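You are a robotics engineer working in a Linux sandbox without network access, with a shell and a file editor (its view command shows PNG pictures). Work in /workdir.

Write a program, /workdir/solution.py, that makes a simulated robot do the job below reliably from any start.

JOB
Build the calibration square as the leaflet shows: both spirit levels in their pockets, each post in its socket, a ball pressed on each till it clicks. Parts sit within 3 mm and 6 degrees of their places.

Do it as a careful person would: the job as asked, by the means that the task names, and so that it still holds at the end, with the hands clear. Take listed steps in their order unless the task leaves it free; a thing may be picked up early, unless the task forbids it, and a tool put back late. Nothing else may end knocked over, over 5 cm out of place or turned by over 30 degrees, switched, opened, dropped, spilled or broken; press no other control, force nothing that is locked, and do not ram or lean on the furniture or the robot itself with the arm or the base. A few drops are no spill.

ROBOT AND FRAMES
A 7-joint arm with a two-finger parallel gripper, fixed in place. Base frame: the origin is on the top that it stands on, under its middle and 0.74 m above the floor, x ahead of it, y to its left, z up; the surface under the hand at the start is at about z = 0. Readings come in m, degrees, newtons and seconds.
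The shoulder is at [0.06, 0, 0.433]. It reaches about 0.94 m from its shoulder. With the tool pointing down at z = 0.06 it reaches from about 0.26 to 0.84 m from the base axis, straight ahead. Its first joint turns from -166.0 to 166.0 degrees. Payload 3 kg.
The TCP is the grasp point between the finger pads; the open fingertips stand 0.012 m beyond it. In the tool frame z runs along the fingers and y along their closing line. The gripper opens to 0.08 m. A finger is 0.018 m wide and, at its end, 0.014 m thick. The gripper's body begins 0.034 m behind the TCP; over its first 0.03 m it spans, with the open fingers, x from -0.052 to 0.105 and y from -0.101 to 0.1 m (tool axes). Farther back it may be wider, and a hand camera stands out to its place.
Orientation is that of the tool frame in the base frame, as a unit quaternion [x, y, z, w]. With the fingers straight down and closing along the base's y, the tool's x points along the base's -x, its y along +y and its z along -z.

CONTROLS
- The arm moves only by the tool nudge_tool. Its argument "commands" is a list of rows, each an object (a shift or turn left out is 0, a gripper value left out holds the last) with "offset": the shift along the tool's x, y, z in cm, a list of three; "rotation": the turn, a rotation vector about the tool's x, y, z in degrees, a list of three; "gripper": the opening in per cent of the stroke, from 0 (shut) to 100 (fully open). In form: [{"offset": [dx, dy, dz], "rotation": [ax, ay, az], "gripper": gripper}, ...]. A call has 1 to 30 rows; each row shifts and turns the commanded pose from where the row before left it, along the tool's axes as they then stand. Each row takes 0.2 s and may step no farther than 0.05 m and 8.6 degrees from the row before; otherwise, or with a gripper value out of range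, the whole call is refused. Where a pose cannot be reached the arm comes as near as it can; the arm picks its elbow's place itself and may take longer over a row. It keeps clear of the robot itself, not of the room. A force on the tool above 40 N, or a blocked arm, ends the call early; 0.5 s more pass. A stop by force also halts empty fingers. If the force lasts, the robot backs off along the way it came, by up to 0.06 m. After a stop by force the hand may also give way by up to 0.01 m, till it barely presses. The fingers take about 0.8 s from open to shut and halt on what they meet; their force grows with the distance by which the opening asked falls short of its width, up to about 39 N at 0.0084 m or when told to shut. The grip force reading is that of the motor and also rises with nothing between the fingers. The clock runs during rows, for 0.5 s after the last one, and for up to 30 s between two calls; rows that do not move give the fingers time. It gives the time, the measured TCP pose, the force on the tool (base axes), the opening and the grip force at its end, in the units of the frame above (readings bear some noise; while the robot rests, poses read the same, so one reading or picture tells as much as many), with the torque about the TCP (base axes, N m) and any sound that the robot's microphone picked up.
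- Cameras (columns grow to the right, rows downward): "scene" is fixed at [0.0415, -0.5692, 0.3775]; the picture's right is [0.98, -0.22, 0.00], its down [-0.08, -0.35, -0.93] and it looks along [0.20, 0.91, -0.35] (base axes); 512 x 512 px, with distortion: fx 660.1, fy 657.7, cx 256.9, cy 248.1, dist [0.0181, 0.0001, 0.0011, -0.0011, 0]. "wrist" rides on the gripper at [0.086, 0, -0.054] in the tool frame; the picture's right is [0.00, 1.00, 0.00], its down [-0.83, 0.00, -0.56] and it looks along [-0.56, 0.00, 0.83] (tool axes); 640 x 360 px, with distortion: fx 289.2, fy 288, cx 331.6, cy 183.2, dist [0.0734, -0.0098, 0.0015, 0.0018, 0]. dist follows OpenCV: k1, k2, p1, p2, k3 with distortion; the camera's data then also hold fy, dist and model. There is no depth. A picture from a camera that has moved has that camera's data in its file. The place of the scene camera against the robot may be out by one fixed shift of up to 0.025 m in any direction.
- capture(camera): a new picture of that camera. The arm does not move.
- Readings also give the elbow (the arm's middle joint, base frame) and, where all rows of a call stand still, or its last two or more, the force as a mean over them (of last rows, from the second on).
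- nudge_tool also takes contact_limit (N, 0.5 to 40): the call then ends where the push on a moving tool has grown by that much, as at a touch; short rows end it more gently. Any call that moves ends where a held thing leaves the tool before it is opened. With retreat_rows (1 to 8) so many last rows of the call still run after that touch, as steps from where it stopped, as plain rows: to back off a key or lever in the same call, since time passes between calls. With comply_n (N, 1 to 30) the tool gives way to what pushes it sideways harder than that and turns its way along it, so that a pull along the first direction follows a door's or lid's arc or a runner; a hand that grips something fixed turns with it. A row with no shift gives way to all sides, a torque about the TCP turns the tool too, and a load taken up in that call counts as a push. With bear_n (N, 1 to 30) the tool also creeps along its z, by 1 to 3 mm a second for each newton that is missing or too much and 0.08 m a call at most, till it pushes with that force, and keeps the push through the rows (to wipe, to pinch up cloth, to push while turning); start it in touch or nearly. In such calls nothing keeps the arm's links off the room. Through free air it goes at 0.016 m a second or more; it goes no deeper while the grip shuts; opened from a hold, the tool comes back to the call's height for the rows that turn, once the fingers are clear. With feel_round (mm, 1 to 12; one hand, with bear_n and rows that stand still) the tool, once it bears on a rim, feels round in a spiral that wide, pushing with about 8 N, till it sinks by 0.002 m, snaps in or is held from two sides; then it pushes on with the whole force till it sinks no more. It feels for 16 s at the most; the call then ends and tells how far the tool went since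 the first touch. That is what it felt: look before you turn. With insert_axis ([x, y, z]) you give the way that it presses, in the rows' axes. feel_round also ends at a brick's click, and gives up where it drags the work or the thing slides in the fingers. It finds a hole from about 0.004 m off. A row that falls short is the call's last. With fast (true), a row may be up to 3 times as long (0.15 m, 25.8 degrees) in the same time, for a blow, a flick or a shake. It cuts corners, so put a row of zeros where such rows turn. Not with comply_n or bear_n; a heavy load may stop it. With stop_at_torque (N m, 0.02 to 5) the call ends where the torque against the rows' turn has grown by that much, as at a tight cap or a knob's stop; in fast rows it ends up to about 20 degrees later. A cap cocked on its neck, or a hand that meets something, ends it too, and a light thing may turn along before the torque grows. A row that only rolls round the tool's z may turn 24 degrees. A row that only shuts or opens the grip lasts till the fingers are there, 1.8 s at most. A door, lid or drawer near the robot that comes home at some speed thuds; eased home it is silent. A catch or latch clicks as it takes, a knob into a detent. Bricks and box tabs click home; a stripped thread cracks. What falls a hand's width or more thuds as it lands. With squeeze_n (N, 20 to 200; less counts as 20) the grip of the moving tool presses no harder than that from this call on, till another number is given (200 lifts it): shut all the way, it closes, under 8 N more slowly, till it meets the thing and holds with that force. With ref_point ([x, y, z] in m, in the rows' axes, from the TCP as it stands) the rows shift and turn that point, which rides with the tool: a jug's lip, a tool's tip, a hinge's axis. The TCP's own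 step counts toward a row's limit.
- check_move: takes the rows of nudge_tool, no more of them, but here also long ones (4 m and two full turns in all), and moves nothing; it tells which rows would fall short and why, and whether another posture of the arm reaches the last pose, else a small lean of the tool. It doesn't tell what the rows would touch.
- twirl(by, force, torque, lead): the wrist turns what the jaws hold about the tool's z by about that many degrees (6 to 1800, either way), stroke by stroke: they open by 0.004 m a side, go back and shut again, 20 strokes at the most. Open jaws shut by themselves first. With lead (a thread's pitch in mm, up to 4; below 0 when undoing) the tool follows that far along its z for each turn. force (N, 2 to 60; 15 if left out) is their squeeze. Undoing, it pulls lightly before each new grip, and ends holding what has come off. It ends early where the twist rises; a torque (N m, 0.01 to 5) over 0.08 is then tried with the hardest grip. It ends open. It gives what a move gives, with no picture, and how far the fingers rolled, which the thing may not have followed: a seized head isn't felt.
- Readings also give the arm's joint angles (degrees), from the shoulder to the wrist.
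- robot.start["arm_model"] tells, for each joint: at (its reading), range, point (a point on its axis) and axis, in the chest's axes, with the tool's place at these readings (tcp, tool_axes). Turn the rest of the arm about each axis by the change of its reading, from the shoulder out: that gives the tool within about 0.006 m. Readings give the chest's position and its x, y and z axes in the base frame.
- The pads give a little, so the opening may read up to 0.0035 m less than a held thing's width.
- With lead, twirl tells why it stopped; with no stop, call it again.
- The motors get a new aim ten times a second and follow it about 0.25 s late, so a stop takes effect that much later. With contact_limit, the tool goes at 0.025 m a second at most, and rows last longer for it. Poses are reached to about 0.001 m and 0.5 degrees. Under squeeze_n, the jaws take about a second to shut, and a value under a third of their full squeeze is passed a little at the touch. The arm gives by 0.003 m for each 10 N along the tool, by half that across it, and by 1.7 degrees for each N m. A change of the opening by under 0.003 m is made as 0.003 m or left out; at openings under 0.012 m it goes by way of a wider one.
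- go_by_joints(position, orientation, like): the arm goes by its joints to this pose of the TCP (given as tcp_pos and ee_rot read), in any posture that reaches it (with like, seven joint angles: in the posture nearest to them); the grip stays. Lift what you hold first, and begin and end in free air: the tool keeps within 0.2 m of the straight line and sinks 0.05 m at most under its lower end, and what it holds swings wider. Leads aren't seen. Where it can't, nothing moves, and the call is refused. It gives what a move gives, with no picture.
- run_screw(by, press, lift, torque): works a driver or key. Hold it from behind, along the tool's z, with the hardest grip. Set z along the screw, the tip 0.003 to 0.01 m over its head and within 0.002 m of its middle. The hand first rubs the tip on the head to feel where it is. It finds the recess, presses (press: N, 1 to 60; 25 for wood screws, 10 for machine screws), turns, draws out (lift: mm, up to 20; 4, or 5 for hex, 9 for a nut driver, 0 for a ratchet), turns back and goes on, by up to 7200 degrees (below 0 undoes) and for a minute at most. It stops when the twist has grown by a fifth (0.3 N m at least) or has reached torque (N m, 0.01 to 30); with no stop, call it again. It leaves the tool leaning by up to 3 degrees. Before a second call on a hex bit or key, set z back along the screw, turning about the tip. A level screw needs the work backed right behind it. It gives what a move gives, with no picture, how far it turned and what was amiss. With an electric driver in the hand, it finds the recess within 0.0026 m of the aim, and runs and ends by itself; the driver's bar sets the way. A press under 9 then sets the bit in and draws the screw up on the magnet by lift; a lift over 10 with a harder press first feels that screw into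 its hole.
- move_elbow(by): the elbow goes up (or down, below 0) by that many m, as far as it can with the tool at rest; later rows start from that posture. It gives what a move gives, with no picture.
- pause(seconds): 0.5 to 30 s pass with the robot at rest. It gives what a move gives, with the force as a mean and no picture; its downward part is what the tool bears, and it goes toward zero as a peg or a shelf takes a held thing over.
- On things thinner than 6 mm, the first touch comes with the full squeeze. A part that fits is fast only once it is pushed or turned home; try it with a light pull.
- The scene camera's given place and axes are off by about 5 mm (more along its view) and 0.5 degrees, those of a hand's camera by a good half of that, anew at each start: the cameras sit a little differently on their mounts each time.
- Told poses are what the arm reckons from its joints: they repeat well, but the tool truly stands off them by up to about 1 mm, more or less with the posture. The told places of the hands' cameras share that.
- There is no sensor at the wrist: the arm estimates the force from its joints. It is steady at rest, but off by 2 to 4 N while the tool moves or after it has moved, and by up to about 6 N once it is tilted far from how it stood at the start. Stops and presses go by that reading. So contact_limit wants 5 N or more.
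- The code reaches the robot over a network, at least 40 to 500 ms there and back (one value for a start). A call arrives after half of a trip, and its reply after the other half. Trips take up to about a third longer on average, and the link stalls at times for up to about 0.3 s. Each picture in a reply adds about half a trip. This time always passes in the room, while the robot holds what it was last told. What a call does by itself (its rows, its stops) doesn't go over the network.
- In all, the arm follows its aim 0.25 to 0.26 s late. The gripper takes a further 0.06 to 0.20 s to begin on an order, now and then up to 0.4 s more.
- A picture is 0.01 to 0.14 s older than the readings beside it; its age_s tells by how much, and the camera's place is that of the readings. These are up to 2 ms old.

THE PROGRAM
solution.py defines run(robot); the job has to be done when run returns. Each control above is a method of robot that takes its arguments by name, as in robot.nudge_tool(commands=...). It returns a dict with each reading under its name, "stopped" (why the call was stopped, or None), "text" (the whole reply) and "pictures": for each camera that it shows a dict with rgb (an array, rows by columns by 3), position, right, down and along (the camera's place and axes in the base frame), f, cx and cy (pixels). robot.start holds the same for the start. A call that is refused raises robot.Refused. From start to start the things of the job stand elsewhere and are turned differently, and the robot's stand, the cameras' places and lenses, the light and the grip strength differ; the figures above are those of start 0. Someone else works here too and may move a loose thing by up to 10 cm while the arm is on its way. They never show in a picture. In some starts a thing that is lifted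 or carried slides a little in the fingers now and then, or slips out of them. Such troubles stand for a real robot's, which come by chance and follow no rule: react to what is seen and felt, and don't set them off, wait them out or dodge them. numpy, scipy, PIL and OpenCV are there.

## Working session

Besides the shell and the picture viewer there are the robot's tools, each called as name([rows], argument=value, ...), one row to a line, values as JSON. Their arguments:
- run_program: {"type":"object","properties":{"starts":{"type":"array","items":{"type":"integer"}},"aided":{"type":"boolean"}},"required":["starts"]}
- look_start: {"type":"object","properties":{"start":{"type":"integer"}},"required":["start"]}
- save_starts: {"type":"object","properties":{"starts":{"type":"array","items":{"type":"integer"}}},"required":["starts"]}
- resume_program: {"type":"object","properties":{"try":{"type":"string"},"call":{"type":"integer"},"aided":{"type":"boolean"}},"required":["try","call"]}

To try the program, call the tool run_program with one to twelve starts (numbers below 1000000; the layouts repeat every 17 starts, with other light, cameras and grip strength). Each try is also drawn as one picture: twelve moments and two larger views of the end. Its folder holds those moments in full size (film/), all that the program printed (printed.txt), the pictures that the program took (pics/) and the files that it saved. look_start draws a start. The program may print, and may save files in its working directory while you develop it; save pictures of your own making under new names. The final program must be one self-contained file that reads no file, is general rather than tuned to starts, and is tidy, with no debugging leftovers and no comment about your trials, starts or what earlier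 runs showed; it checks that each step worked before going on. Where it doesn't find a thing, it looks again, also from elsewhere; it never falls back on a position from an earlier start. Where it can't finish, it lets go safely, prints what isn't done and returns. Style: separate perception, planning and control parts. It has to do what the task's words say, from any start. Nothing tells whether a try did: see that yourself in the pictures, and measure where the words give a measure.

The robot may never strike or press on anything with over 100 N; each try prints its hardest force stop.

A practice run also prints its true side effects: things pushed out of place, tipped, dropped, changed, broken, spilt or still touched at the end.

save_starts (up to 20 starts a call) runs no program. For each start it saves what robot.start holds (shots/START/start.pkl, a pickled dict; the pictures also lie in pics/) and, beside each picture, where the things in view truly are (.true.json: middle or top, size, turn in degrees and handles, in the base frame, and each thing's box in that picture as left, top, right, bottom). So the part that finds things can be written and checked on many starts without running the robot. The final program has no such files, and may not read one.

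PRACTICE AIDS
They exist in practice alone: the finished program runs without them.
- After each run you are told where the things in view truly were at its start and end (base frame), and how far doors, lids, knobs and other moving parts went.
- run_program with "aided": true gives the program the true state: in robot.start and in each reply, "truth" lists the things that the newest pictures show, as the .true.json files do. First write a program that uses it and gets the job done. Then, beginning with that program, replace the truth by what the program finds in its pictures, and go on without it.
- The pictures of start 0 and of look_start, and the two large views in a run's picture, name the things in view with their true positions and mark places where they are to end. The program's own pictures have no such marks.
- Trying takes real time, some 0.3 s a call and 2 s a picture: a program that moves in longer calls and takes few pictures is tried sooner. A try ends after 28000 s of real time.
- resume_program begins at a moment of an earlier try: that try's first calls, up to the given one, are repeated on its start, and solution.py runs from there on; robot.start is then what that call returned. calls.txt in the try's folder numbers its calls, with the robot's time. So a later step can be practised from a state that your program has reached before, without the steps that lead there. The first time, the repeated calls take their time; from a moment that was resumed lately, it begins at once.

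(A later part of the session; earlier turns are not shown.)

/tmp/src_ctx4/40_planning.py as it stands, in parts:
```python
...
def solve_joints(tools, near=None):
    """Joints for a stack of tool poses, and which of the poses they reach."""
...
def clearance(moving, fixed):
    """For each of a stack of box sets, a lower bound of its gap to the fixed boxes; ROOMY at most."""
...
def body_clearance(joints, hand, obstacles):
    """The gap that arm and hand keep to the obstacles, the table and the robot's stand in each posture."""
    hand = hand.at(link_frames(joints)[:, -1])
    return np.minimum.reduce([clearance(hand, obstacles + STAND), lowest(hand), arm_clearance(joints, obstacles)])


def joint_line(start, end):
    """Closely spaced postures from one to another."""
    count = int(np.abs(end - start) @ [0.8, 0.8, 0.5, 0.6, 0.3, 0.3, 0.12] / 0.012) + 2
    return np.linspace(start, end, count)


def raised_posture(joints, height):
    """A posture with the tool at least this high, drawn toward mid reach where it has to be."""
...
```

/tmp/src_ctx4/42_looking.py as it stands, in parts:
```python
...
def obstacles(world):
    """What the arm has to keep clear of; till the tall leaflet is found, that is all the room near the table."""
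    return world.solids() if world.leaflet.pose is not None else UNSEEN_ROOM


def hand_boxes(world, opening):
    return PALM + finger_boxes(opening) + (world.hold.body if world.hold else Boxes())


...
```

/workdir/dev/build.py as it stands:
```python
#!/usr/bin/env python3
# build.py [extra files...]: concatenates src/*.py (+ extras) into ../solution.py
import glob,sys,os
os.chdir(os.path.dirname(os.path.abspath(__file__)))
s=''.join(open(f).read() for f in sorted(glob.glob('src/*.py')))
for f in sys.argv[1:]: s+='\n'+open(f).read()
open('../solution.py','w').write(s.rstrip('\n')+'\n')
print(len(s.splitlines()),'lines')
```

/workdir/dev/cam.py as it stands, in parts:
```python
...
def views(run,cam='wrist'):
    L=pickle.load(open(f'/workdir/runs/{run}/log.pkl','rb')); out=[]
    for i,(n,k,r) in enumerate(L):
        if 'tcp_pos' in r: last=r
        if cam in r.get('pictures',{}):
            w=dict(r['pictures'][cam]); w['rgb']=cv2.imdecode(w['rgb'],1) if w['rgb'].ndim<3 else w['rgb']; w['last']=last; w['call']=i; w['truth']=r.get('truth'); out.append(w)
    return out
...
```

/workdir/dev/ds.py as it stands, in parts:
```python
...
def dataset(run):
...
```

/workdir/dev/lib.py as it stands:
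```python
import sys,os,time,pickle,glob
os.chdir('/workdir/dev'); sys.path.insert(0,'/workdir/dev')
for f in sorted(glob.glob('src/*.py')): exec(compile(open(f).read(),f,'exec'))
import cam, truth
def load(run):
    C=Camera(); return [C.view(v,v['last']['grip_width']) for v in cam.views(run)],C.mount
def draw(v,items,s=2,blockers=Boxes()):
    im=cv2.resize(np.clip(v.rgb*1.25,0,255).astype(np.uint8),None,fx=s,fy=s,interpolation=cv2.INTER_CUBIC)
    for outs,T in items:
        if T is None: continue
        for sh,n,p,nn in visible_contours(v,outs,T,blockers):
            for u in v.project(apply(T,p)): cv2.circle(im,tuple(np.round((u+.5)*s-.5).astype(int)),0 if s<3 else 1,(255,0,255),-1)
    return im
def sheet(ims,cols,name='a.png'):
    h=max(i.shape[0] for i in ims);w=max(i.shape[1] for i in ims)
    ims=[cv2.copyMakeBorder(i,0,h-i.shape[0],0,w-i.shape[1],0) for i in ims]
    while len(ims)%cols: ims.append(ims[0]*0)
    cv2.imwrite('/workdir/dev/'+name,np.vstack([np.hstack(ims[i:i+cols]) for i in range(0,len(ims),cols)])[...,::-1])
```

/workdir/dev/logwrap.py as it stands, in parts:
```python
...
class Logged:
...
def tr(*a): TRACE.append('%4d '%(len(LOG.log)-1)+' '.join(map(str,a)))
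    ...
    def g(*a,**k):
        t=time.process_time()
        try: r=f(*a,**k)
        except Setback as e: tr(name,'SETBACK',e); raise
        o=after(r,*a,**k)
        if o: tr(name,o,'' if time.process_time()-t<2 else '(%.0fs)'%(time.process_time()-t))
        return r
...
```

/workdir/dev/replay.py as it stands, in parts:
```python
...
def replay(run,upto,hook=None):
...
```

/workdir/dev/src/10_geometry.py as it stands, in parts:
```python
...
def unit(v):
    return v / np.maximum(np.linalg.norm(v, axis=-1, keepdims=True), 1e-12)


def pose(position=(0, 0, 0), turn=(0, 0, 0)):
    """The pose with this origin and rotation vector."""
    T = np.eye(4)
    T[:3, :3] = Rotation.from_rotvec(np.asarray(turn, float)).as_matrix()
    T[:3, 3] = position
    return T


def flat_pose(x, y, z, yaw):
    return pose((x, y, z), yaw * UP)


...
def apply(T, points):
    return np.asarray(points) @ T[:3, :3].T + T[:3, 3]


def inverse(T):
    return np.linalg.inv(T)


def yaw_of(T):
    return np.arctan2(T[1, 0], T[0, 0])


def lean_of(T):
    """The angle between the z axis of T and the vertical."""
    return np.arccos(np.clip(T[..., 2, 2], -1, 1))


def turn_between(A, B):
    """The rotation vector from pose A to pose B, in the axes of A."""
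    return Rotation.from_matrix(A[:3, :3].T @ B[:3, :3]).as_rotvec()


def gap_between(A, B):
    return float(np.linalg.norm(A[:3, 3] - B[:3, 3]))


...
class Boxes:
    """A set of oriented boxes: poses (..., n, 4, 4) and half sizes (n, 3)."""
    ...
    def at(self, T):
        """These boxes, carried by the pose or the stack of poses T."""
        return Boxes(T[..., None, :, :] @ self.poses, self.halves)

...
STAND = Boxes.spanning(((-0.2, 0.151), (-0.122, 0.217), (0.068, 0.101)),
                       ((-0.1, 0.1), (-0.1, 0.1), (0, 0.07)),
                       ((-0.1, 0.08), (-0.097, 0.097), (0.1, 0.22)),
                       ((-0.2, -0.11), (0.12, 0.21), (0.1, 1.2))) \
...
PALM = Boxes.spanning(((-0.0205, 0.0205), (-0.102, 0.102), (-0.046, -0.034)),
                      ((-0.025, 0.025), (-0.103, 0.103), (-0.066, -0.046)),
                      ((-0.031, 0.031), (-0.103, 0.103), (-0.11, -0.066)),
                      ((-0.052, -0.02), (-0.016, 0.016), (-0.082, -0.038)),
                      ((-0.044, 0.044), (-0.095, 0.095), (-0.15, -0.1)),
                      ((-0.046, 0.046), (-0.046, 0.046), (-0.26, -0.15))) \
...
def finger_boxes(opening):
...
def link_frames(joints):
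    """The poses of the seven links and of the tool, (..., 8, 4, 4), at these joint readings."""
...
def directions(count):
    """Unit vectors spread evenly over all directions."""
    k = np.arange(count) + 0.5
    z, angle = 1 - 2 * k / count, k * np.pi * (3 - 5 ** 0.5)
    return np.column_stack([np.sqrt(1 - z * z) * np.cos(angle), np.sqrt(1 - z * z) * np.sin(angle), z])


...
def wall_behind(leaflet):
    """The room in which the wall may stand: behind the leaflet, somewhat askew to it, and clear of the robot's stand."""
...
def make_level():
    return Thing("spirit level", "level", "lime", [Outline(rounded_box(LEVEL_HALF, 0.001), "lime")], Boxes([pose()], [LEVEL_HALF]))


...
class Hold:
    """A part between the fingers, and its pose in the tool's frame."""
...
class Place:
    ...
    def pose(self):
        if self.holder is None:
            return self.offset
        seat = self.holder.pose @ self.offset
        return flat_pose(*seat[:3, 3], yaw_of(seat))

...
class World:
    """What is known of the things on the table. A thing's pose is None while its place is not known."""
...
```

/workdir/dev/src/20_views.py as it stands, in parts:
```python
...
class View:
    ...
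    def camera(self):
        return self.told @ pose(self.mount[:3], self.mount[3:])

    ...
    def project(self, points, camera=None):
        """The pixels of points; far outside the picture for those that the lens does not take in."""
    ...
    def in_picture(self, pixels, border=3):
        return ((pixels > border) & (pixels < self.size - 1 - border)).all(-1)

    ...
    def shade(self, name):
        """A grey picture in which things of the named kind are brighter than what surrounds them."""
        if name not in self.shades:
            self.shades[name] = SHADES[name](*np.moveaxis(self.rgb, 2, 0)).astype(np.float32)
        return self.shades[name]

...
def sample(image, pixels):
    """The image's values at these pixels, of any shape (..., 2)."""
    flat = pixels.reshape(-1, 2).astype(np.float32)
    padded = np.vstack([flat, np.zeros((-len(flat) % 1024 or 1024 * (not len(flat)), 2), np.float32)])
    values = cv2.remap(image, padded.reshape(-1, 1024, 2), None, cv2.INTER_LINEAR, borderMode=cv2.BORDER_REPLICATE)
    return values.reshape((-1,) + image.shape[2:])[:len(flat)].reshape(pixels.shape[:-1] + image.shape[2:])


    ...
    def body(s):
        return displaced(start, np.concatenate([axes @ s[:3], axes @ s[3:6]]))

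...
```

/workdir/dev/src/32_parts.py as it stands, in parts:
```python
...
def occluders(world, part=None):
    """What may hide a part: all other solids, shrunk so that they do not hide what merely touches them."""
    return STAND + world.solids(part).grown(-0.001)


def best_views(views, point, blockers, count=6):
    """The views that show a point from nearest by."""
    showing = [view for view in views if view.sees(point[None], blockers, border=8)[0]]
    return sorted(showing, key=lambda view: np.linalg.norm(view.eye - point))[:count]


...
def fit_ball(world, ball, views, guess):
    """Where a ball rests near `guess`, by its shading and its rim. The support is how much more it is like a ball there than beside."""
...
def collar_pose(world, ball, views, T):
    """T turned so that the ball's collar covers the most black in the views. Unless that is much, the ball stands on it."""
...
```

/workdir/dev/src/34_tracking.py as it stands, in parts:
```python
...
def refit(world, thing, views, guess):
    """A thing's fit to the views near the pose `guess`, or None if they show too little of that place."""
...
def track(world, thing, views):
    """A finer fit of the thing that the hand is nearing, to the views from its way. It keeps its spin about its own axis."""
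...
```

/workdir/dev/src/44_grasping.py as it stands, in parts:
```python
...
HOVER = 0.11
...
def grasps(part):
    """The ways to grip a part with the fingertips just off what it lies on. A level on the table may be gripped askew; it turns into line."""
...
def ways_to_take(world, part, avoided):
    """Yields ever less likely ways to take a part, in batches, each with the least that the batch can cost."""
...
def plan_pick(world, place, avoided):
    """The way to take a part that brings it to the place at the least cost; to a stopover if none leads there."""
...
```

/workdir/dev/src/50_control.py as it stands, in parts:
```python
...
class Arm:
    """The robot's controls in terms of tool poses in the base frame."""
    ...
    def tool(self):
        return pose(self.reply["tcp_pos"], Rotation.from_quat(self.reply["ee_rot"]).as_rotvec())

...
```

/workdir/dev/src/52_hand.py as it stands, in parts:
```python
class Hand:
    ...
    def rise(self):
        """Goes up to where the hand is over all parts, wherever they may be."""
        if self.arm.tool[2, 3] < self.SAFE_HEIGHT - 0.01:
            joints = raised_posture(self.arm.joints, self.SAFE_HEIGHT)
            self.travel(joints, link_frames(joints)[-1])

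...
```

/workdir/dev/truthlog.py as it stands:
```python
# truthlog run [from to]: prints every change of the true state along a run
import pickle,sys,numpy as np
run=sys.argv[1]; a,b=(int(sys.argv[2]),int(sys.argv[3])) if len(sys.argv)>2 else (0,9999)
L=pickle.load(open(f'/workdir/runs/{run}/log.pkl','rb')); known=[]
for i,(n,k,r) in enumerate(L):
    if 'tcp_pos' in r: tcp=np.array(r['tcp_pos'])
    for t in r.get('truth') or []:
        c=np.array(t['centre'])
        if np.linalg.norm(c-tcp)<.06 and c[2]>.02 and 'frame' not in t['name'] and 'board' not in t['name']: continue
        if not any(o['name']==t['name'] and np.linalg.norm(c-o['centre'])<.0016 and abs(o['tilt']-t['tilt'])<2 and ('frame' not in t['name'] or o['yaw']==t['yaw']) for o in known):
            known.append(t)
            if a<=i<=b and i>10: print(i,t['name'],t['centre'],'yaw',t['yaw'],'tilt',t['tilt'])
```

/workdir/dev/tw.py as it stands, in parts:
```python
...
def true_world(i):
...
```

```bash
cd /workdir/dev; cat > tr.sh <<'EOF'
#!/bin/bash
# tr.sh run from to
awk -v a=$2 -v b=$3 '$1>=a && $1<=b' ../runs/$1/trace.txt | grep -v "sits_at.*None" | cut -c1-${4:-140}
EOF
chmod +x tr.sh; ./tr.sh 016_start0 40 200 | grep "plan_pick\|SETB" | head -14; python - <<'EOF'
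import pickle
L=pickle.load(open('/workdir/runs/016_start0/log.pkl','rb'))
n=0
for i,(c,k,r) in enumerate(L):
    if 'tcp_pos' in r: last=r
    if c=='check_move' and 'short' in r['text']:
        n+=1
        if n in(1,2,5,9): print(i,len(k['commands']),last['tcp_pos'],last['joint angles'],r['text'][:420],'\n')
EOF
```

```text
  49 plan_pick spirit level c7.0 at [0.165 0.087 0.021] yaw -178 tilt 30 open 35 rise 30 -> None 
  54 take SETBACK the arm cannot go down here
  64 plan_pick spirit level c10.1 at [0.165 0.087 0.02 ] yaw -178 tilt 30 open 35 rise 30 -> None 
  69 take SETBACK the arm cannot go down here
  79 plan_pick spirit level c13.1 at [0.165 0.087 0.02 ] yaw -178 tilt 30 open 35 rise 30 -> None 
  84 take SETBACK the arm cannot go down here
  94 plan_pick spirit level c16.1 at [0.165 0.087 0.02 ] yaw -178 tilt 30 open 35 rise 30 -> None 
  99 take SETBACK the arm cannot go down here
 109 plan_pick spirit level c19.0 at [0.165 0.087 0.021] yaw -178 tilt 30 open 35 rise 30 -> None 
 114 take SETBACK the arm cannot go down here
 124 plan_pick spirit level c22.1 at [0.165 0.087 0.02 ] yaw -178 tilt 30 open 35 rise 30 -> None 
 129 take SETBACK the arm cannot go down here
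 139 plan_pick spirit level c25.1 at [0.165 0.087 0.02 ] yaw -178 tilt 30 open 35 rise 30 -> None 
 144 take SETBACK the arm cannot go down here
54 9 [0.2198, 0.0885, 0.1239] [14.9, 9.0, 9.4, 172.1, 20.3, 28.5, 2.3] would fall short: row 5, 6, 7, 8, 9 (row 5: the arm would meet the robot's body; short by 0.013 m and 0.0 degrees; no clear posture reaches the last pose from here; it does with the tool turned by [-13.0, 0.0, 8.0] degrees about the base axes) 

69 9 [0.2196, 0.0888, 0.1223] [14.7, 9.4, 9.6, 172.0, 20.4, 28.2, 2.1] would fall short: row 5, 6, 7, 8, 9 (row 5: the arm would meet the robot's body; short by 0.013 m and 0.0 degrees; no clear posture reaches the last pose from here; it does with the tool turned by [-13.0, 0.0, 8.0] degrees about the base axes) 

114 9 [0.2204, 0.0888, 0.1233] [14.8, 9.1, 9.5, 172.0, 20.5, 28.5, 2.2] would fall short: row 5, 6, 7, 8, 9 (row 5: the arm would meet the robot's body; short by 0.013 m and 0.0 degrees; no clear posture reaches the last pose from here; it does with the tool turned by [-13.0, 0.0, 8.0] degrees about the base axes) 

174 9 [0.2202, 0.089, 0.1236] [13.9, 9.1, 10.2, 172.1, 20.8, 28.3, 1.8] would fall short: row 5, 6, 7, 8, 9 (row 5: the arm would meet the robot's body; short by 0.014 m and 0.0 degrees; no clear posture reaches the last pose from here; it does with the tool turned by [-13.0, 0.0, 8.0] degrees about the base axes) 
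```

```bash
cd /workdir/dev; ./tr.sh 016_start2 195 345 | grep -v "fit_hold sup 1\|track .* post"; python truthlog.py 016_start2 195 425 | cut -c1-140 | tail -40
```

```text
 201 sits_at the ball on the red post False 
 201 sits_at the ball on the yellow post False 
 201 sits_at the ball on the blue post False 
 201 update_world 4 views missing [] (5s)
 201 plan_pick ball c0.0 at [0.627 0.117 0.014] yaw -120 tilt 0 open 27 rise 0 -> None 
 205 track ball n1 sup 0.70 seen 1.00 d [ 2. -1.  0.] turn [0. 0. 0.] 
 207 track ball n2 sup 0.60 seen 1.00 d [1.  1.5 0.6] turn [0. 0. 0.] 
 209 track ball n3 sup 0.58 seen 1.00 d [-0.3 -1.1  1.2] turn [0. 0. 0.] 
 212 fit_hold sup 0.86 seen 0.76 d [-0.2 -1.4 -0.2] turn [-0.2 -0.4  0. ] 
 212 take done width 17.4 
 215 fit_hold sup 0.86 seen 0.77 d [-0.1 -0.   0. ] turn [-0.4 -0.4 -0. ] 
 218 fit_hold sup 0.85 seen 0.77 d [-0.1 -0.   0. ] turn [-0.3 -0.4  0. ] 
 220 fit_hold sup 0.88 seen 0.77 d [-0.  -0.   0.1] turn [-0.2 -0.5  0. ] 
 224 _insert off [0.5 1.6 1.7] F [-1.6 -0.6 14.1] 
 227 put done ball c0.5 at [0.275 0.315 0.075] yaw -112 tilt 0 open 26 rise 0 -> the ball on the red post 
 227 plan_pick ball c0.2 at [0.537 0.115 0.016] yaw -165 tilt 15 open 27 rise 15 -> None 
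 231 track ball n1 sup 0.67 seen 1.00 d [3.5 0.  0. ] turn [0. 0. 0.] 
 233 track ball n2 sup 0.55 seen 1.00 d [ 0.9 -0.3  0.2] turn [0. 0. 0.] 
 235 track ball n3 sup 0.57 seen 1.00 d [-0.3 -0.1  0.8] turn [0. 0. 0.] 
 238 fit_hold sup 0.88 seen 0.73 d [ 0.1 -1.6  0.1] turn [-0.1 -0.3  0. ] 
 238 take done width 17.4 
 241 fit_hold sup 0.78 seen 0.74 d [-0.6 -0.   2.1] turn [ 0.  -2.9  0. ] 
 244 fit_hold sup 0.84 seen 0.69 d [ 0.4 -0.   0.8] turn [-0.1 -0.2  0. ] 
 246 fit_hold sup 0.86 seen 0.68 d [-0.1  0.   0.1] turn [-0.   0.2  0. ] 
 267 _insert SETBACK the ball did not go in
 267 put SETBACK the ball did not go in
 271 fit_hold sup 0.85 seen 0.70 d [-0.1 -0.1  0. ] turn [-0.1 -0.1  0. ] 
 273 fit_hold sup 0.68 seen 0.68 d [-0.   0.   0.1] turn [-0.  -0.2  0. ] 
 275 fit_hold sup 0.85 seen 0.69 d [-0.1 -0.   0. ] turn [-0.1 -0.1  0. ] 
 275 sits_at the yellow post False 
 275 update_world 4 views missing [] 
 277 fit_hold sup 0.75 seen 0.68 d [-0.   0.1  0.2] turn [-0.  -0.3  0. ] 
 280 fit_hold sup 0.88 seen 0.68 d [-0.2 -0.1  0. ] turn [-0.   0.1 -0. ] 
 282 fit_hold sup 0.82 seen 0.69 d [-0.1  0.   0.1] turn [ 0. -0. -0.] 
 285 _insert off [-0.2  0.2  3. ] F [-1.9  0.1 12.6] 
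 288 put done ball c0.5 at [0.302 0.097 0.1  ] yaw -128 tilt 18 open 26 rise 18 -> the ball on the green post 
 288 plan_pick ball c0.1 at [0.553 0.381 0.015] yaw -90 tilt -8 open 27 rise 8 -> None 
 293 track ball n1 sup 0.58 seen 1.00 d [ 0.5 -2.   0. ] turn [0. 0. 0.] 
 295 track ball n2 sup 0.48 seen 1.00 d [0.8 0.2 0.3] turn [0. 0. 0.] 
 297 track ball n3 sup 0.48 seen 1.00 d [ 0.2 -1.4  1.3] turn [0. 0. 0.] 
 300 fit_hold sup 0.70 seen 0.79 d [ 0.3 -1.1  0.6] turn [-0.3 -0.3 -0. ] 
 300 take done width 17.8 
 303 fit_hold sup 0.69 seen 0.78 d [-0.  -0.   0.1] turn [ 0.1 -0.2 -0. ] 
 306 fit_hold sup 0.81 seen 0.79 d [-0.1  0.1 -0. ] turn [-0.3 -0.3 -0. ] 
 308 fit_hold sup 0.91 seen 0.79 d [-0.1 -0.  -0.1] turn [-0.3 -0.4 -0. ] 
 314 _insert off [1.5 1.6 2. ] F [-1.1  0.2 16.3] 
 317 put done ball c0.3 at [0.286 0.217 0.117] yaw 6 tilt -8 open 26 rise 8 -> the ball on the yellow post 
 317 plan_pick ball c0.4 at [0.416 0.259 0.015] yaw 135 tilt 8 open 27 rise 8 -> None 
 322 track ball n1 sup 0.64 seen 1.00 d [ 0.  -3.5  0. ] turn [0. 0. 0.] 
 324 track ball n2 sup 0.63 seen 1.00 d [0.2 0.4 0.1] turn [0. 0. 0.] 
 324 take SETBACK the ball is turned otherwise than it seemed
 325 plan_pick ball c2.8 at [0.416 0.256 0.018] yaw 110 tilt 47 open 27 rise 47 -> None (9s)
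 330 track ball n1 sup 0.61 seen 1.00 d [1. 0. 0.] turn [0. 0. 0.] 
 332 track ball n2 sup 0.42 seen 1.00 d [-1.9  0.8  0.1] turn [0. 0. 0.] 
 332 take SETBACK the ball is turned otherwise than it seemed
 333 plan_pick ball c1.3 at [0.415 0.256 0.017] yaw -124 tilt -15 open 27 rise 15 -> None (8s)
 338 track ball n1 sup 0.68 seen 1.00 d [1. 0. 0.] turn [0. 0. 0.] 
 340 track ball n2 sup 0.62 seen 1.00 d [ 2.  -0.1 -0.2] turn [0. 0. 0.] 
 340 take SETBACK the ball is turned otherwise than it seemed
 341 plan_pick ball c0.2 at [0.418 0.256 0.015] yaw 135 tilt 8 open 27 rise 8 -> None 
 345 track ball n1 sup 0.67 seen 1.00 d [-2.5  0.   0. ] turn [0. 0. 0.] 
226 marker ball [0.276, 0.315, 0.072] yaw 166.0 tilt 0
236 marker ball [0.541, 0.115, 0.01] yaw -43.0 tilt 1
287 marker ball [0.303, 0.097, 0.092] yaw -6.0 tilt 0
316 marker ball [0.288, 0.221, 0.112] yaw -121.0 tilt 0
358 marker ball [0.415, 0.258, 0.01] yaw -139.0 tilt 143
367 marker ball [0.496, 0.213, 0.016] yaw 110.0 tilt 88
369 marker ball [0.498, 0.212, 0.009] yaw 110.0 tilt 87
370 marker ball [0.496, 0.214, 0.009] yaw 112.0 tilt 90
```

```bash
cd /workdir/dev; ./tr.sh 016_start2 345 425 | grep -v "fit_hold sup 1\|track .* post\|sits_at"; python calls.py 016_start2 186 195 246 252 | cut -c1-170; cat > crops.py <<'EOF'
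# crops.py run x y z radius first last : crops round a point from all captures in that range
from lib import *
run=sys.argv[1]; c=np.array(list(map(float,sys.argv[2:5]))); R=float(sys.argv[5]); a,b=map(int,sys.argv[6:8])
from ds import dataset
ims=[]
for v in dataset(run):
    if a<=v.call<=b and v.in_picture(v.project(c),8):
        d=np.linalg.norm(v.eye-c); u=v.project(c); r=int(290*R/d)+1
        im=cv2.resize(cv2.getRectSubPix(np.clip(v.rgb*1.25,0,255).astype(np.uint8),(2*r,2*r),tuple(map(float,u))),(160,160),interpolation=cv2.INTER_CUBIC)
        e=unit(v.eye-c); cv2.putText(im,'%d d%.2f az%d el%d'%(v.call,d,np.degrees(np.arctan2(e[1],e[0])),np.degrees(np.arcsin(e[2]))),(1,10),0,.38,(255,255,0),1); ims.append(im)
sheet(ims[:32],8)
EOF
OMP_NUM_THREADS=1 python crops.py 016_start2 0.415 0.258 0.0095 0.022 190 360
```

```text
 345 track ball n1 sup 0.67 seen 1.00 d [-2.5  0.   0. ] turn [0. 0. 0.] 
 347 track ball n2 sup 0.62 seen 1.00 d [ 0.6 -0.6 -0. ] turn [0. 0. 0.] 
 347 take SETBACK the ball is turned otherwise than it seemed
 348 plan_pick ball c2.8 at [0.416 0.256 0.018] yaw 110 tilt 47 open 27 rise 47 -> None (9s)
 353 track ball n1 sup 0.60 seen 1.00 d [-0.5  1.5  0. ] turn [0. 0. 0.] 
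 355 track ball n2 sup 0.50 seen 1.00 d [-0.3 -1.2  0.1] turn [0. 0. 0.] 
 357 track ball n3 sup 0.48 seen 1.00 d [ 0.5 -0.2  0.9] turn [0. 0. 0.] 
 360 fit_hold sup 0.78 seen 0.77 d [ 0.2 -2.   0.6] turn [-0.2  0.6 -0. ] 
 360 take done width 17.8 
 363 fit_hold sup 0.70 seen 0.77 d [-0.  -0.1  0.2] turn [-0.2  0.6 -0. ] 
 366 fit_hold sup 0.86 seen 0.77 d [-0.1 -0.   0.1] turn [-0.2  0.6 -0. ] 
 368 fit_hold sup 0.83 seen 0.77 d [-0.1  0.   0.1] turn [-0.2  0.6 -0. ] 
 369 _insert off [0.4 0.2 0.7] F [-0.2  0.9  1.9] 
 371 put done ball c9.8 at [0.502 0.215 0.014] yaw 30 tilt -8 open 26 rise 8 -> a free spot on the table 
 380 update_world 4 views missing [] 
 380 plan_pick ball c0.4 at [0.497 0.213 0.017] yaw -147 tilt -15 open 27 rise 15 -> None (8s)
 384 track ball n1 sup 0.68 seen 1.00 d [-0.5 -2.   0. ] turn [0. 0. 0.] 
 386 track ball n2 sup 0.61 seen 1.00 d [-0.   0.2  0.3] turn [0. 0. 0.] 
 386 take SETBACK the ball is turned otherwise than it seemed
 387 plan_pick ball c0.0 at [0.496 0.212 0.014] yaw 15 tilt 0 open 27 rise 0 -> None 
 391 track ball n1 sup 0.71 seen 1.00 d [-1.  3.  0.] turn [0. 0. 0.] 
 393 track ball n2 sup 0.60 seen 1.00 d [-0.1 -0.1 -0. ] turn [0. 0. 0.] 
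 393 take SETBACK the ball is turned otherwise than it seemed
 394 plan_pick ball c0.4 at [0.495 0.214 0.017] yaw -158 tilt -15 open 27 rise 15 -> None (7s)
 398 track ball n1 sup 0.70 seen 1.00 d [ 0. -3.  0.] turn [0. 0. 0.] 
 400 track ball n2 sup 0.63 seen 1.00 d [ 0.3 -0.1  0.3] turn [0. 0. 0.] 
 400 take SETBACK the ball is turned otherwise than it seemed
 401 plan_pick ball c0.0 at [0.495 0.211 0.015] yaw 0 tilt 0 open 27 rise 0 -> None 
 405 track ball n1 sup 0.66 seen 1.00 d [0.5 3.5 0. ] turn [0. 0. 0.] 
 407 track ball n2 sup 0.55 seen 1.00 d [-0.2 -0.3  0.2] turn [0. 0. 0.] 
 407 take SETBACK the ball is turned otherwise than it seemed
 408 plan_pick ball c0.4 at [0.496 0.215 0.018] yaw -158 tilt -15 open 27 rise 15 -> None (7s)
 412 track ball n1 sup 0.67 seen 1.00 d [-0.5 -3.5  0. ] turn [0. 0. 0.] 
 414 track ball n2 sup 0.63 seen 1.00 d [0.2 0.3 0.1] turn [0. 0. 0.] 
 414 take SETBACK the ball is turned otherwise than it seemed
 424 update_world 4 views missing [] 
186 nudge_tool 3 rows sum [  3.21   3.64 -35.37] lim 10.0 grip None tcp [753.5 176.3  15.3] F [0.5, 0.2, 0.0] w 0.027 t 310.5  
187 capture tool [753.7  175.74  15.21]
188 nudge_tool 1 rows sum [ 0.18 -0.66 -0.  ] lim 10.0 grip None tcp [753.6 175.5  15.6] F [0.4, 0.1, -0.6] w 0.027 t 311.7  
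189 nudge_tool 1 rows sum [0. 0. 0.] lim None grip 0.0 tcp [753.7 175.5  15.6] F [0.3, 0.0, -0.6] w 0.0178 t 312.9  
190 nudge_tool 16 rows sum [-14.49  -3.98 117.26] lim None grip None tcp [739.5 170.9 133.4] F [0.0, 1.0, -0.9] w 0.0178 t 316.7  
191 capture tool [739.86 170.31 133.17]
192 go_by_joints  tcp [695.6 223.7 146. ] F [0.1, 1.9, -0.4] w 0.0 t 318.4 the held thing left the tool; the commanded pose is now the measured one ['heard: thud']
193 nudge_tool 1 rows sum [0. 0. 0.] lim None grip 100.0 tcp [697.6 219.  145.5] F [0.0, 0.4, -0.4] w 0.0795 t 320.2  
194 capture tool [698.07 218.3  145.57]
195 go_by_joints  tcp [676.3 213.8 220.3] F [0.0, 0.3, 0.0] w 0.0795 t 323.2  

246 capture tool [306.61  96.62 114.46]
247 nudge_tool 9 rows sum [ -0.91  -0.26 -17.32] lim 6.0 grip None tcp [306.4  96.5 109.5] F [-0.5, 0.6, 0.5] w 0.017 t 399.7 stopped in row 5: the force on the tool chan
248 nudge_tool 3 rows sum [-1.48 -0.16  3.  ] lim None grip None tcp [304.3  96.9 112.4] F [0.2, 0.9, 0.5] w 0.017 t 400.9  
249 nudge_tool 8 rows sum [ -0.02  -0.13 -15.36] lim 6.0 grip None tcp [304.5  96.8 104.1] F [0.4, 1.0, 2.1] w 0.017 t 402.8 stopped in row 7: the force on the tool chang
250 nudge_tool 6 rows sum [ 3.36 -0.17  8.41] lim None grip None tcp [308.   96.9 112. ] F [0.3, 0.8, 0.4] w 0.017 t 404.6  
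251 nudge_tool 8 rows sum [  0.04   0.   -15.36] lim 6.0 grip None tcp [308.5  97.1 109.6] F [0.1, 0.5, 1.4] w 0.017 t 405.8 stopped in row 3: the force on the tool chang
252 nudge_tool 4 rows sum [-1.92 -2.09  2.9 ] lim None grip None tcp [305.8  94.7 112.7] F [0.6, 0.9, 1.3] w 0.017 t 407.2  
```

View /workdir/dev/a.png

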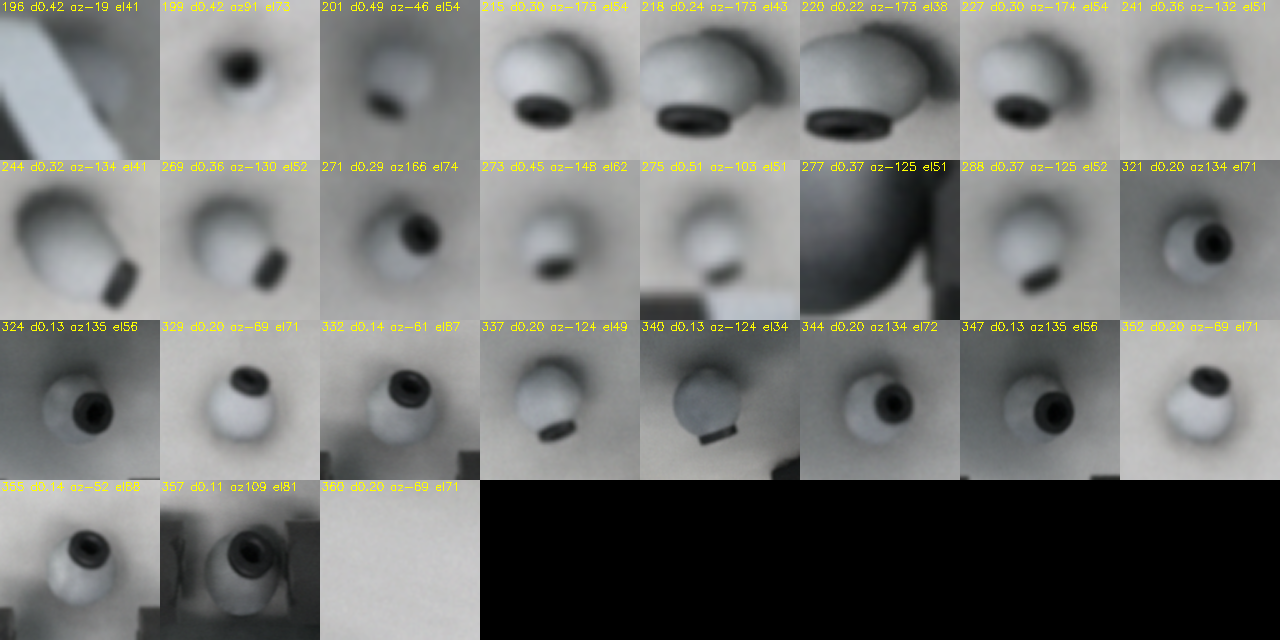

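```bash
cd /workdir/dev; cat > b4.py <<'EOF'
from ds import *
from tw import true_world
V={v.call:v for v in dataset('016_start2')}; W=true_world(2)
for p in W.parts: p.pose=None
b=W.balls[0]
def ax(T): return '%4.0f/%4.0f'%(np.degrees(lean_of(T)),np.degrees(np.arctan2(T[1,2],T[0,2])))
for c,sets in (((.415,.258,.0105),[(199,201),(271,273,275),(321,),(321,324),(329,),(329,332),(337,),(337,340),(344,347),(352,355)]),((.496,.214,.0105),[(371+k for k in range(10)),(384,386),(391,393),(398,400),(405,407),(412,414)])):
    for s in sets:
        vs=[V[k] for k in s if k in V]; vs=best_views(vs,np.array(c),Boxes(),4); b.pose=pose(c)
        b.pose=fit_ball(W,b,vs,b.pose).pose
        if len(vs)>1 and vs[0].width<.05: b.pose=track(W,b,vs[::-1]).pose
        T=collar_pose(W,b,vs,b.pose); v=vs[0]
        usual=np.percentile(sample(v.shade("light"), v.project(b.pose[:3,3] + 0.008 * directions(40))), 70)
        p=np.sort(sample(v.shade('light'),v.project(b.pose[:3,3]+.0105*directions(900))))/usual
        print([v.call for v in vs],(b.pose[:3,3]*1e3).round(1),ax(T),'usual %.0f'%usual,p[[5,30,60,100]].round(2))
EOF
OMP_NUM_THREADS=1 python b4.py; python truthlog.py 016_start4 200 330 | grep ball | cut -c1-100;  OMP_NUM_THREADS=1 python crops.py 016_start2 0.496 0.214 0.0095 0.022 371 425
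```

```text
[199, 201] [418.  256.   10.5]  129/ -76 usual 140 [0.09 0.19 0.29 0.39]
[271, 273] [417.4 257.5  10.4]  146/ -77 usual 116 [0.1  0.2  0.28 0.44]
[321] [416.  255.5  10.5]  137/ -93 usual 101 [0.04 0.14 0.23 0.29]
[324, 321] [416.2 255.9  10.6]  141/ -85 usual 86 [0.04 0.12 0.25 0.28]
[329] [417.  256.   10.5]  141/ -85 usual 143 [0.11 0.19 0.25 0.34]
[332, 329] [416.6 256.3  10.8]  149/ -90 usual 107 [0.06 0.2  0.25 0.3 ]
[337] [416.5 256.5  10.5]  130/-108 usual 117 [0.28 0.32 0.39 0.42]
[340, 337] [418.1 256.3  10.3]    0/   0 usual 87 [0.34 0.4  0.42 0.46]
[347, 344] [416.3 256.1  10.6]  141/ -85 usual 81 [0.03 0.11 0.23 0.28]
[355, 352] [415.7 256.3  10.6]  152/-102 usual 121 [0.07 0.19 0.25 0.31]
[373, 375, 378, 380] [495.5 216.   10.5]   94/-168 usual 95 [0.07 0.16 0.21 0.26]
[386] [496.  211.5  10.5]    0/   0 usual 108 [0.34 0.38 0.4  0.45]
[393] [495.5 214.5  10.5]   92/-155 usual 90 [0.08 0.16 0.21 0.23]
[400] [496.  212.   10.5]    0/   0 usual 100 [0.36 0.38 0.41 0.45]
[407] [495.5 214.5  10.5]   90/-163 usual 93 [0.06 0.15 0.19 0.2 ]
[414] [496.  212.   10.5]    0/   0 usual 98 [0.34 0.37 0.4  0.47]
228 marker ball [0.336, 0.359, 0.01] yaw 126.0 tilt 1
262 marker ball [0.455, 0.41, 0.072] yaw -32.0 tilt 0
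311 marker ball [0.396, 0.198, 0.092] yaw -144.0 tilt 0
```

View /workdir/dev/a.png

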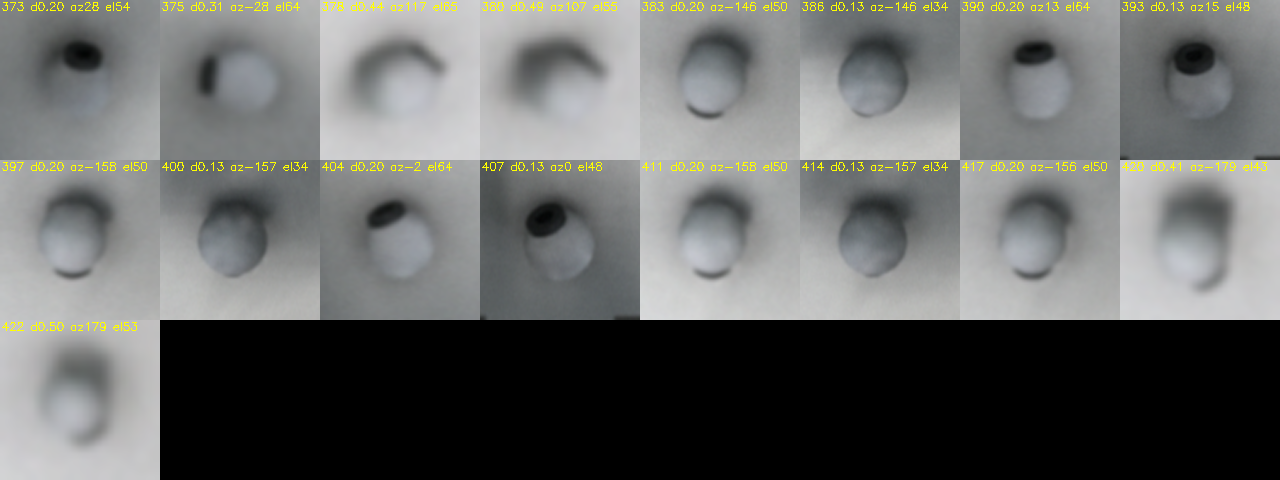

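```bash
cd /workdir/dev; ./tr.sh 016_start5 0 400 | grep "update_world\|SETB\|plan_pick" | cut -c1-120; for r in 0 3; do ./tr.sh 016_start$r 0 500 | grep -B1 -A3 "free route" | cut -c1-130; done; ./tr.sh 016_start4 0 400 | grep -B3 "SETB"| cut -c1-120;  ./tr.sh 016_start1 0 400 | grep -B3 "SETB"| cut -c1-120
```

```text
  11 update_world 5 views missing ['ball', 'ball'] (9s)
  18 update_world 8 views missing [] (8s)
  27 update_world 11 views missing [] (7s)
  27 plan_pick spirit level c0.6 at [ 0.233 -0.23   0.019] yaw -142 tilt 0 open 23 rise 31 -> None 
  58 update_world 4 views missing [] (3s)
  58 plan_pick spirit level c0.0 at [ 0.493 -0.179  0.018] yaw -45 tilt 0 open 23 rise 0 -> None 
  80 plan_pick spirit level c1.4 at [ 0.242 -0.117  0.021] yaw 135 tilt 20 open 48 rise 20 -> None 
 103 plan_pick red post c2.2 at [ 0.775 -0.186  0.044] yaw 57 tilt 8 open 20 rise 8 -> None 
 113 take SETBACK the red post slipped out of the fingers
 123 update_world 4 views missing [] (3s)
 123 plan_pick red post c1.0 at [ 0.768 -0.202  0.057] yaw 178 tilt 0 open 20 rise 0 -> None 
 149 plan_pick yellow post c1.7 at [ 0.866 -0.145  0.083] yaw -164 tilt -15 open 20 rise 15 -> None 
 174 plan_pick blue post c0.1 at [ 0.821 -0.166  0.096] yaw -8 tilt 8 open 20 rise 8 -> None 
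 197 plan_pick green post c0.0 at [ 0.73  -0.208  0.057] yaw -19 tilt 0 open 20 rise 0 -> None 
 221 plan_pick ball c0.0 at [ 0.133 -0.373  0.014] yaw 165 tilt 0 open 27 rise 0 -> None 
 228 take SETBACK the ball is no longer where it was
 239 update_world 4 views missing [] (5s)
 239 plan_pick ball c0.0 at [ 0.054 -0.338  0.014] yaw -120 tilt 0 open 27 rise 0 -> None 
 268 plan_pick ball c0.2 at [ 0.103 -0.269  0.015] yaw 105 tilt 8 open 27 rise 8 -> None 
 297 plan_pick ball c0.2 at [ 0.184 -0.236  0.016] yaw 120 tilt 15 open 27 rise 15 -> None 
 327 plan_pick None 
 335 update_world 4 views missing [] 
 335 plan_pick None 
 342 update_world 4 views missing [] 
 342 plan_pick None 
 349 update_world 4 views missing [] 
 357 update_world 4 views missing [] 
 394 take done width 17.7 
 394 put SETBACK there is no free route
 398 fit_hold sup 0.96 seen 0.65 d [ 0. -0. -0.] turn [-0.  0.  0.] 
 400 fit_hold sup 0.98 seen 0.65 d [0. 0. 0.] turn [ 0.  0. -0.] 
 402 fit_hold sup 0.96 seen 0.65 d [ 0.1 -0.  -0. ] turn [0. 0. 0.] 
 107 plan_pick yellow post c0.6 at [0.34  0.058 0.076] yaw -156 tilt 25 open 20 rise 25 -> None 
 108 take SETBACK there is no free route
 117 update_world 4 views missing [] (2s)
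 117 plan_pick yellow post c0.7 at [0.34  0.058 0.076] yaw -126 tilt 25 open 20 rise 25 -> None 
 122 track yellow post n1 sup 1.00 seen 1.00 d [ 1.   0.7 -0. ] turn [-0. -0. -0.] 
  30 track spirit level n1 sup 1.00 seen 1.00 d [0.2 0.3 0. ] turn [ 0.   0.  -0.1] 
  32 track spirit level n2 sup 0.39 seen 1.00 d [-0.  0.  0.] turn [ 0.  0. -0.] 
  34 track spirit level n3 sup 0.22 seen 1.00 d [-0. -0. -0.] turn [0. 0. 0.] 
  34 take SETBACK the spirit level is not where it seemed to be
--
 223 track ball n3 sup 0.59 seen 1.00 d [ 0.8  0.3 -0.7] turn [0. 0. 0.] 
 227 fit_hold sup 0.97 seen 0.69 d [-0.5 -0.2 -0.7] turn [-0.1 -0.4  0. ] 
 227 take done width 17.5 
 228 put SETBACK the arm stopped on its way: the held thing left the tool; the commanded pose is now the measured one
--
 263 put done ball c0.3 at [0.454 0.409 0.076] yaw 44 tilt 0 open 26 rise 0 -> the ball on the red post 
 263 plan_pick ball c0.0 at [0.429 0.318 0.116] yaw -15 tilt 0 open 27 rise 0 -> None 
 266 is_gone ball 
 266 take SETBACK the ball is no longer where it was
--
 275 update_world 4 views missing [] (3s)
 275 plan_pick ball c0.0 at [0.429 0.318 0.115] yaw -105 tilt 0 open 27 rise 0 -> None 
 278 is_gone ball 
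 278 take SETBACK the ball is no longer where it was
  59 fit_hold sup 0.51 seen 0.68 d [0.1 0.7 0.1] turn [ 0.   0.  -0.1] 
  59 take done width 39.1 
  62 fit_hold sup 0.96 seen 0.67 d [ 1.6 -0.8 -0. ] turn [-0.2 13.  -0.1] 
  63 put SETBACK things lie otherwise than planned
--
 109 track red post n1 sup 0.95 seen 1.00 d [-0.2  0.5 -0.1] turn [-0.1 -0.  -0. ] 
 111 track red post n2 sup 0.93 seen 1.00 d [ 0.1 -0.2 -0.6] turn [-0.1  0.1  0. ] 
 113 track red post n3 sup 0.92 seen 0.94 d [-0.   0.1  0.4] turn [ 0.1 -0.   0. ] 
 115 take SETBACK the red post slipped out of the fingers
```

```bash
cd /workdir/dev; cat > st.py <<'EOF'
# state(run,call): the try's own world at that call, as a World of the present source; also joints and the latest views
from lib import *
import replay as _r, io, contextlib
np.set_printoptions(precision=4,suppress=True,linewidth=160)
def state(run,call):
    f=f'/tmp/st_{run}_{call}.pkl'
    if not os.path.exists(f):
        with contextlib.redirect_stdout(io.StringIO()): G,J,V,L=_r.replay(run,call)
        w=J.world; h=w.hold
        pickle.dump(dict(poses=[t.pose for t in w.things],places=[t.place and w.places.index(t.place) for t in w.things],hold=h and (w.things.index(h.part),h.offset),joints=J.arm.joints,opening=J.arm.opening,mount=J.arm.camera.mount,avoided=J.avoided),open(f,'wb'))
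    d=pickle.load(open(f,'rb')); W=World()
    for t,T,p in zip(W.things,d['poses'],d['places']): t.pose=T; t.place=None if p is None else W.places[p]
    if W.leaflet.pose is not None: W.wall=wall_behind(W.leaflet.pose)
    if d['hold']: W.hold=Hold(W.things[d['hold'][0]],d['hold'][1])
    return W,d
def views_of(run,d):
    V,m=load(run); m[:]=d['mount']; return {r['call']:v for v,r in zip(V,cam.views(run))}
def desc(w): return 'None' if w is None else 'c%.1f at %s yaw %d t%d o%d r%d j%s'%(w.cost,w.tool[:3,3].round(3),np.degrees(yaw_of(w.tool)),round(np.degrees(np.arcsin(w.tool[2,0]))),w.opening*1e3,np.degrees(np.arccos(min(1,w.rise[2]/HOVER))),np.degrees(w.joints).round())
EOF
cat > d1.py <<'EOF'
from st import *
W,d=state('016_start5',335)
b=[b for b in W.balls if b.place is None][0]; print(b.pose[:3,3],np.degrees(lean_of(b.pose)),b.pose[:3,2],apply(inverse(W.leaflet.pose),b.pose[:3,3]),W.leaflet.pose[:3,3],np.degrees(yaw_of(W.leaflet.pose)))
ways=sum(ways_to_take(W,b,[]),[]); print(len(ways)); [print(desc(w)) for w in ways[:4]]
G=list(grasps(b)); T=np.array([g.tool for g in G])
for name,bx in (('palm',PALM),('fingers',finger_boxes(.023))):
    print(name,[(t.name,(clearance(bx.at(T),t.body.at(t.pose))>.003).sum()) for t in W.things if t.pose is not None and t is not b and (clearance(bx.at(T),t.body.at(t.pose))<.003).any()],len(T))
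print('ball gap',[(t.name,clearance(b.body.at(b.pose[None]),t.body.at(t.pose))) for t in (W.leaflet,W.ball_board)])
EOF
cat > d2.py <<'EOF'
from st import *
W,d=state('016_start4',31); V=views_of('016_start4',d); v=V[32]
l=min(W.levels,key=lambda l:gap_between(l.pose,v.tool)); print(refit(W,l,[v],l.pose),len(best_views([v],l.middle,occluders(W,l))),v.project(l.middle))
sheet([draw(V[k],[(l.outlines,l.pose)],1) for k in (30,32,34)],2)
W,d=state('016_start3',107); w=plan_pick(W,W.places[3],[]); print(desc(w),np.degrees(d['joints']).round())
hand=hand_boxes(W,.02); ob=obstacles(W); print(body_clearance(np.array([d['joints'],w.joints]),hand,ob))
for h in (.12,.2,.3,.43,.5):
    r=[raised_posture(d['joints'],h),raised_posture(w.joints,h),w.joints]
    print(h,[body_clearance(joint_line(a,b),hand,ob).min().round(3) for a,b in zip([d['joints']]+r,r)],link_frames(np.array(r))[:,-1,:3,3].round(2).tolist())
W,d=state('016_start0',48); l=[l for l in W.levels if l.place is None][0]; print(l.pose[:3,3],np.degrees(yaw_of(l.pose)))
ways=sum(ways_to_take(W,l,[]),[]); print(len(ways)); [print(desc(w)) for w in ways[:12]]
EOF
export OMP_NUM_THREADS=1; python d1.py > /tmp/o1 2>&1 & python d2.py; wait; cat /tmp/o1
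```

```text
None 0 [325.5573 217.7247]
[ 0.3636 -0.3742  0.0105] 0.0 [0. 0. 1.] [ 0.1578 -0.0085  0.0105] [ 0.5211 -0.3875  0.    ] 178.28292922590563
0
palm [('frame', np.int64(666)), ('leaflet', np.int64(56)), ('ball board', np.int64(634)), ('blue post', np.int64(610))] 672
fingers [('leaflet', np.int64(16))] 672
ball gap [('leaflet', array([0.0012])), ('ball board', array([0.0263]))]Traceback (most recent call last):
  File "/workdir/dev/d2.py", line 4, in <module>
    sheet([draw(V[k],[(l.outlines,l.pose)],1) for k in (30,32,34)],2)
                ~^^^
KeyError: 30
```

```bash
cd /workdir/dev; sed -i 's/^sheet(\[draw.*/print([(t.name,t.pose[:3,3]) for t in W.things if t.pose is not None and t is not l and t.body.at(t.pose).hide(v.eye,l.middle[None])[0]],STAND.hide(v.eye,l.middle[None]),W.wall.hide(v.eye,l.middle[None]),v.fingers.hide(v.eye,l.middle[None]),l.middle,v.eye,sorted(V)[10:18]); sheet([draw(V[k],[(l.outlines,l.pose)],1) for k in sorted(V) if 27<k<36],2)/' d2.py; sed -i 's/v=V\[32\]/v=V[32]/' d2.py; OMP_NUM_THREADS=1 python d2.py; python calls.py 016_start4 24 35 | cut -c1-150; python truthlog.py 016_start4 20 50
```

```text
None 0 [325.5573 217.7247]
[('spirit level', array([0.1468, 0.3058, 0.0083]))] [False] [False] [False] [0.1463 0.3052 0.0084] [0.1362 0.3942 0.111 ] [22, 25, 29, 32, 34, 38, 40, 42]
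c0.6 at [0.34  0.058 0.076] yaw -156 t25 o20 r25 j[ 15.   5.  -1. 152.  -5.  48.  -5.] [-39.  21.  -4. 142.  -6.  64.  -4.]
[0.03   0.0144]
0.12 [np.float64(0.03), np.float64(0.01), np.float64(0.014)] [[0.25, -0.21, 0.15], [0.38, 0.08, 0.2], [0.38, 0.08, 0.2]]
0.2 [np.float64(0.03), np.float64(0.011), np.float64(0.014)] [[0.25, -0.21, 0.2], [0.38, 0.08, 0.2], [0.38, 0.08, 0.2]]
0.3 [np.float64(0.03), np.float64(0.011), np.float64(0.011)] [[0.25, -0.21, 0.3], [0.38, 0.08, 0.3], [0.38, 0.08, 0.2]]
0.43 [np.float64(0.03), np.float64(0.01), np.float64(-0.004)] [[0.25, -0.21, 0.43], [0.38, 0.08, 0.43], [0.38, 0.08, 0.2]]
0.5 [np.float64(0.03), np.float64(0.01), np.float64(-0.017)] [[0.25, -0.21, 0.5], [0.38, 0.08, 0.5], [0.38, 0.08, 0.2]]
[0.1585 0.0903 0.008 ] 155.97912485667905
74
c6.0 at [0.165 0.087 0.017] yaw 169 t42 o29 r42 j[  2.  19.  10. 162.  18.  40.   4.]
c6.0 at [0.165 0.087 0.021] yaw 169 t42 o29 r42 j[  2.  18.  10. 163.  18.  40.   4.]
c6.2 at [0.165 0.087 0.02 ] yaw 169 t47 o29 r46 j[  1.  23.   8. 158.  16.  46.   4.]
c6.3 at [0.159 0.09  0.021] yaw -178 t36 o35 r35 j[ 13.  13.   9. 167.  17.  35.   3.]
c6.3 at [0.17  0.085 0.021] yaw 169 t42 o29 r42 j[  2.  19.   9. 162.  18.  41.   4.]
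c6.3 at [0.17  0.085 0.017] yaw 169 t36 o29 r36 j[  3.  14.  11. 167.  21.  34.   4.]
c6.3 at [0.165 0.087 0.017] yaw 169 t47 o29 r46 j[  1.  24.   9. 158.  16.  45.   4.]
c6.4 at [0.17  0.085 0.021] yaw 169 t36 o29 r36 j[  3.  13.  11. 167.  21.  34.   4.]
c6.4 at [0.159 0.09  0.017] yaw 169 t47 o29 r46 j[  1.  23.   9. 158.  17.  44.   4.]
c6.5 at [0.159 0.09  0.017] yaw -178 t36 o35 r35 j[ 13.  14.   9. 167.  17.  34.   3.]
c6.5 at [0.17  0.085 0.017] yaw 169 t42 o29 r42 j[  2.  19.   9. 162.  17.  40.   4.]
c6.5 at [0.165 0.087 0.017] yaw 169 t42 o29 r30 j[  9.  16.  15. 165.  30.  40.   5.]
24 go_by_joints  tcp [654.  210.  340.4] F [1.0, -0.3, -1.5] w 0.0799 t 53.0  
25 capture tool [653.54 209.64 340.26]
26 nudge_tool 1 rows sum [0. 0. 0.] lim None grip 60.0 tcp [654.  209.9 340.3] F [1.8, -0.3, -1.5] w 0.048 t 66.0  
27 go_by_joints  tcp [400.3 364.4 205.1] F [-0.1, -0.5, -1.2] w 0.048 t 68.2  
28 go_by_joints  tcp [146.2 305.5 136.2] F [1.4, 1.1, 0.1] w 0.048 t 70.2  
29 capture tool [145.78 305.45 136.35]
30 check_move every row is in reach
31 nudge_tool 6 rows sum [  0.66   0.71 -82.88] lim 10.0 grip None tcp [147.5 306.3  53.1] F [1.7, 0.6, -0.8] w 0.048 t 74.8  
32 capture tool [146.86 306.23  53.11]
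33 nudge_tool 3 rows sum [ -0.05  -0.37 -35.13] lim 10.0 grip None tcp [147.3 305.7  17.6] F [1.3, 1.2, -0.4] w 0.048 t 77.1  
34 capture tool [146.83 305.61  17.53]
35 nudge_tool 16 rows sum [ -0.08  -0.08 118.44] lim None grip None tcp [147.4 305.8 137.1] F [1.1, 1.1, -0.6] w 0.048 t 81.2  

31 spirit level [0.232, 0.308, 0.008] yaw -171.0 tilt 0
```

```bash
cd /workdir/dev; cat > x_oracle.py <<'EOF'
def run(robot):
    import pickle
    robot.start=dict(robot.pause(seconds=0.5)); arm=Arm(robot)
    l=make_level(); l.pose=flat_pose(.1585,.0903,.0075,np.radians(156)); out=[]
    G=[g for g in grasps(l)]; T=np.array([g.tool for g in G]); J,ok=solve_joints(T); c=clearance(PALM.at(T),STAND)
    k=np.flatnonzero(ok&(c>0.001)); rng=np.random.default_rng(0); k=rng.permutation(k)[:110]
    for i in k:
        g=G[i]; A=arm.aim; row=[{"offset":(100*(g.tool-A)[:3,3]@A[:3,:3]).tolist(),"rotation":np.degrees(turn_between(A,g.tool)).tolist()}]
        out.append((g.tool,J[i],robot.check_move(commands=row)['text']))
    pickle.dump(out,open('oracle.pkl','wb')); print(len(out))
EOF
python build.py x_oracle.py
```

```text
2040 lines
```

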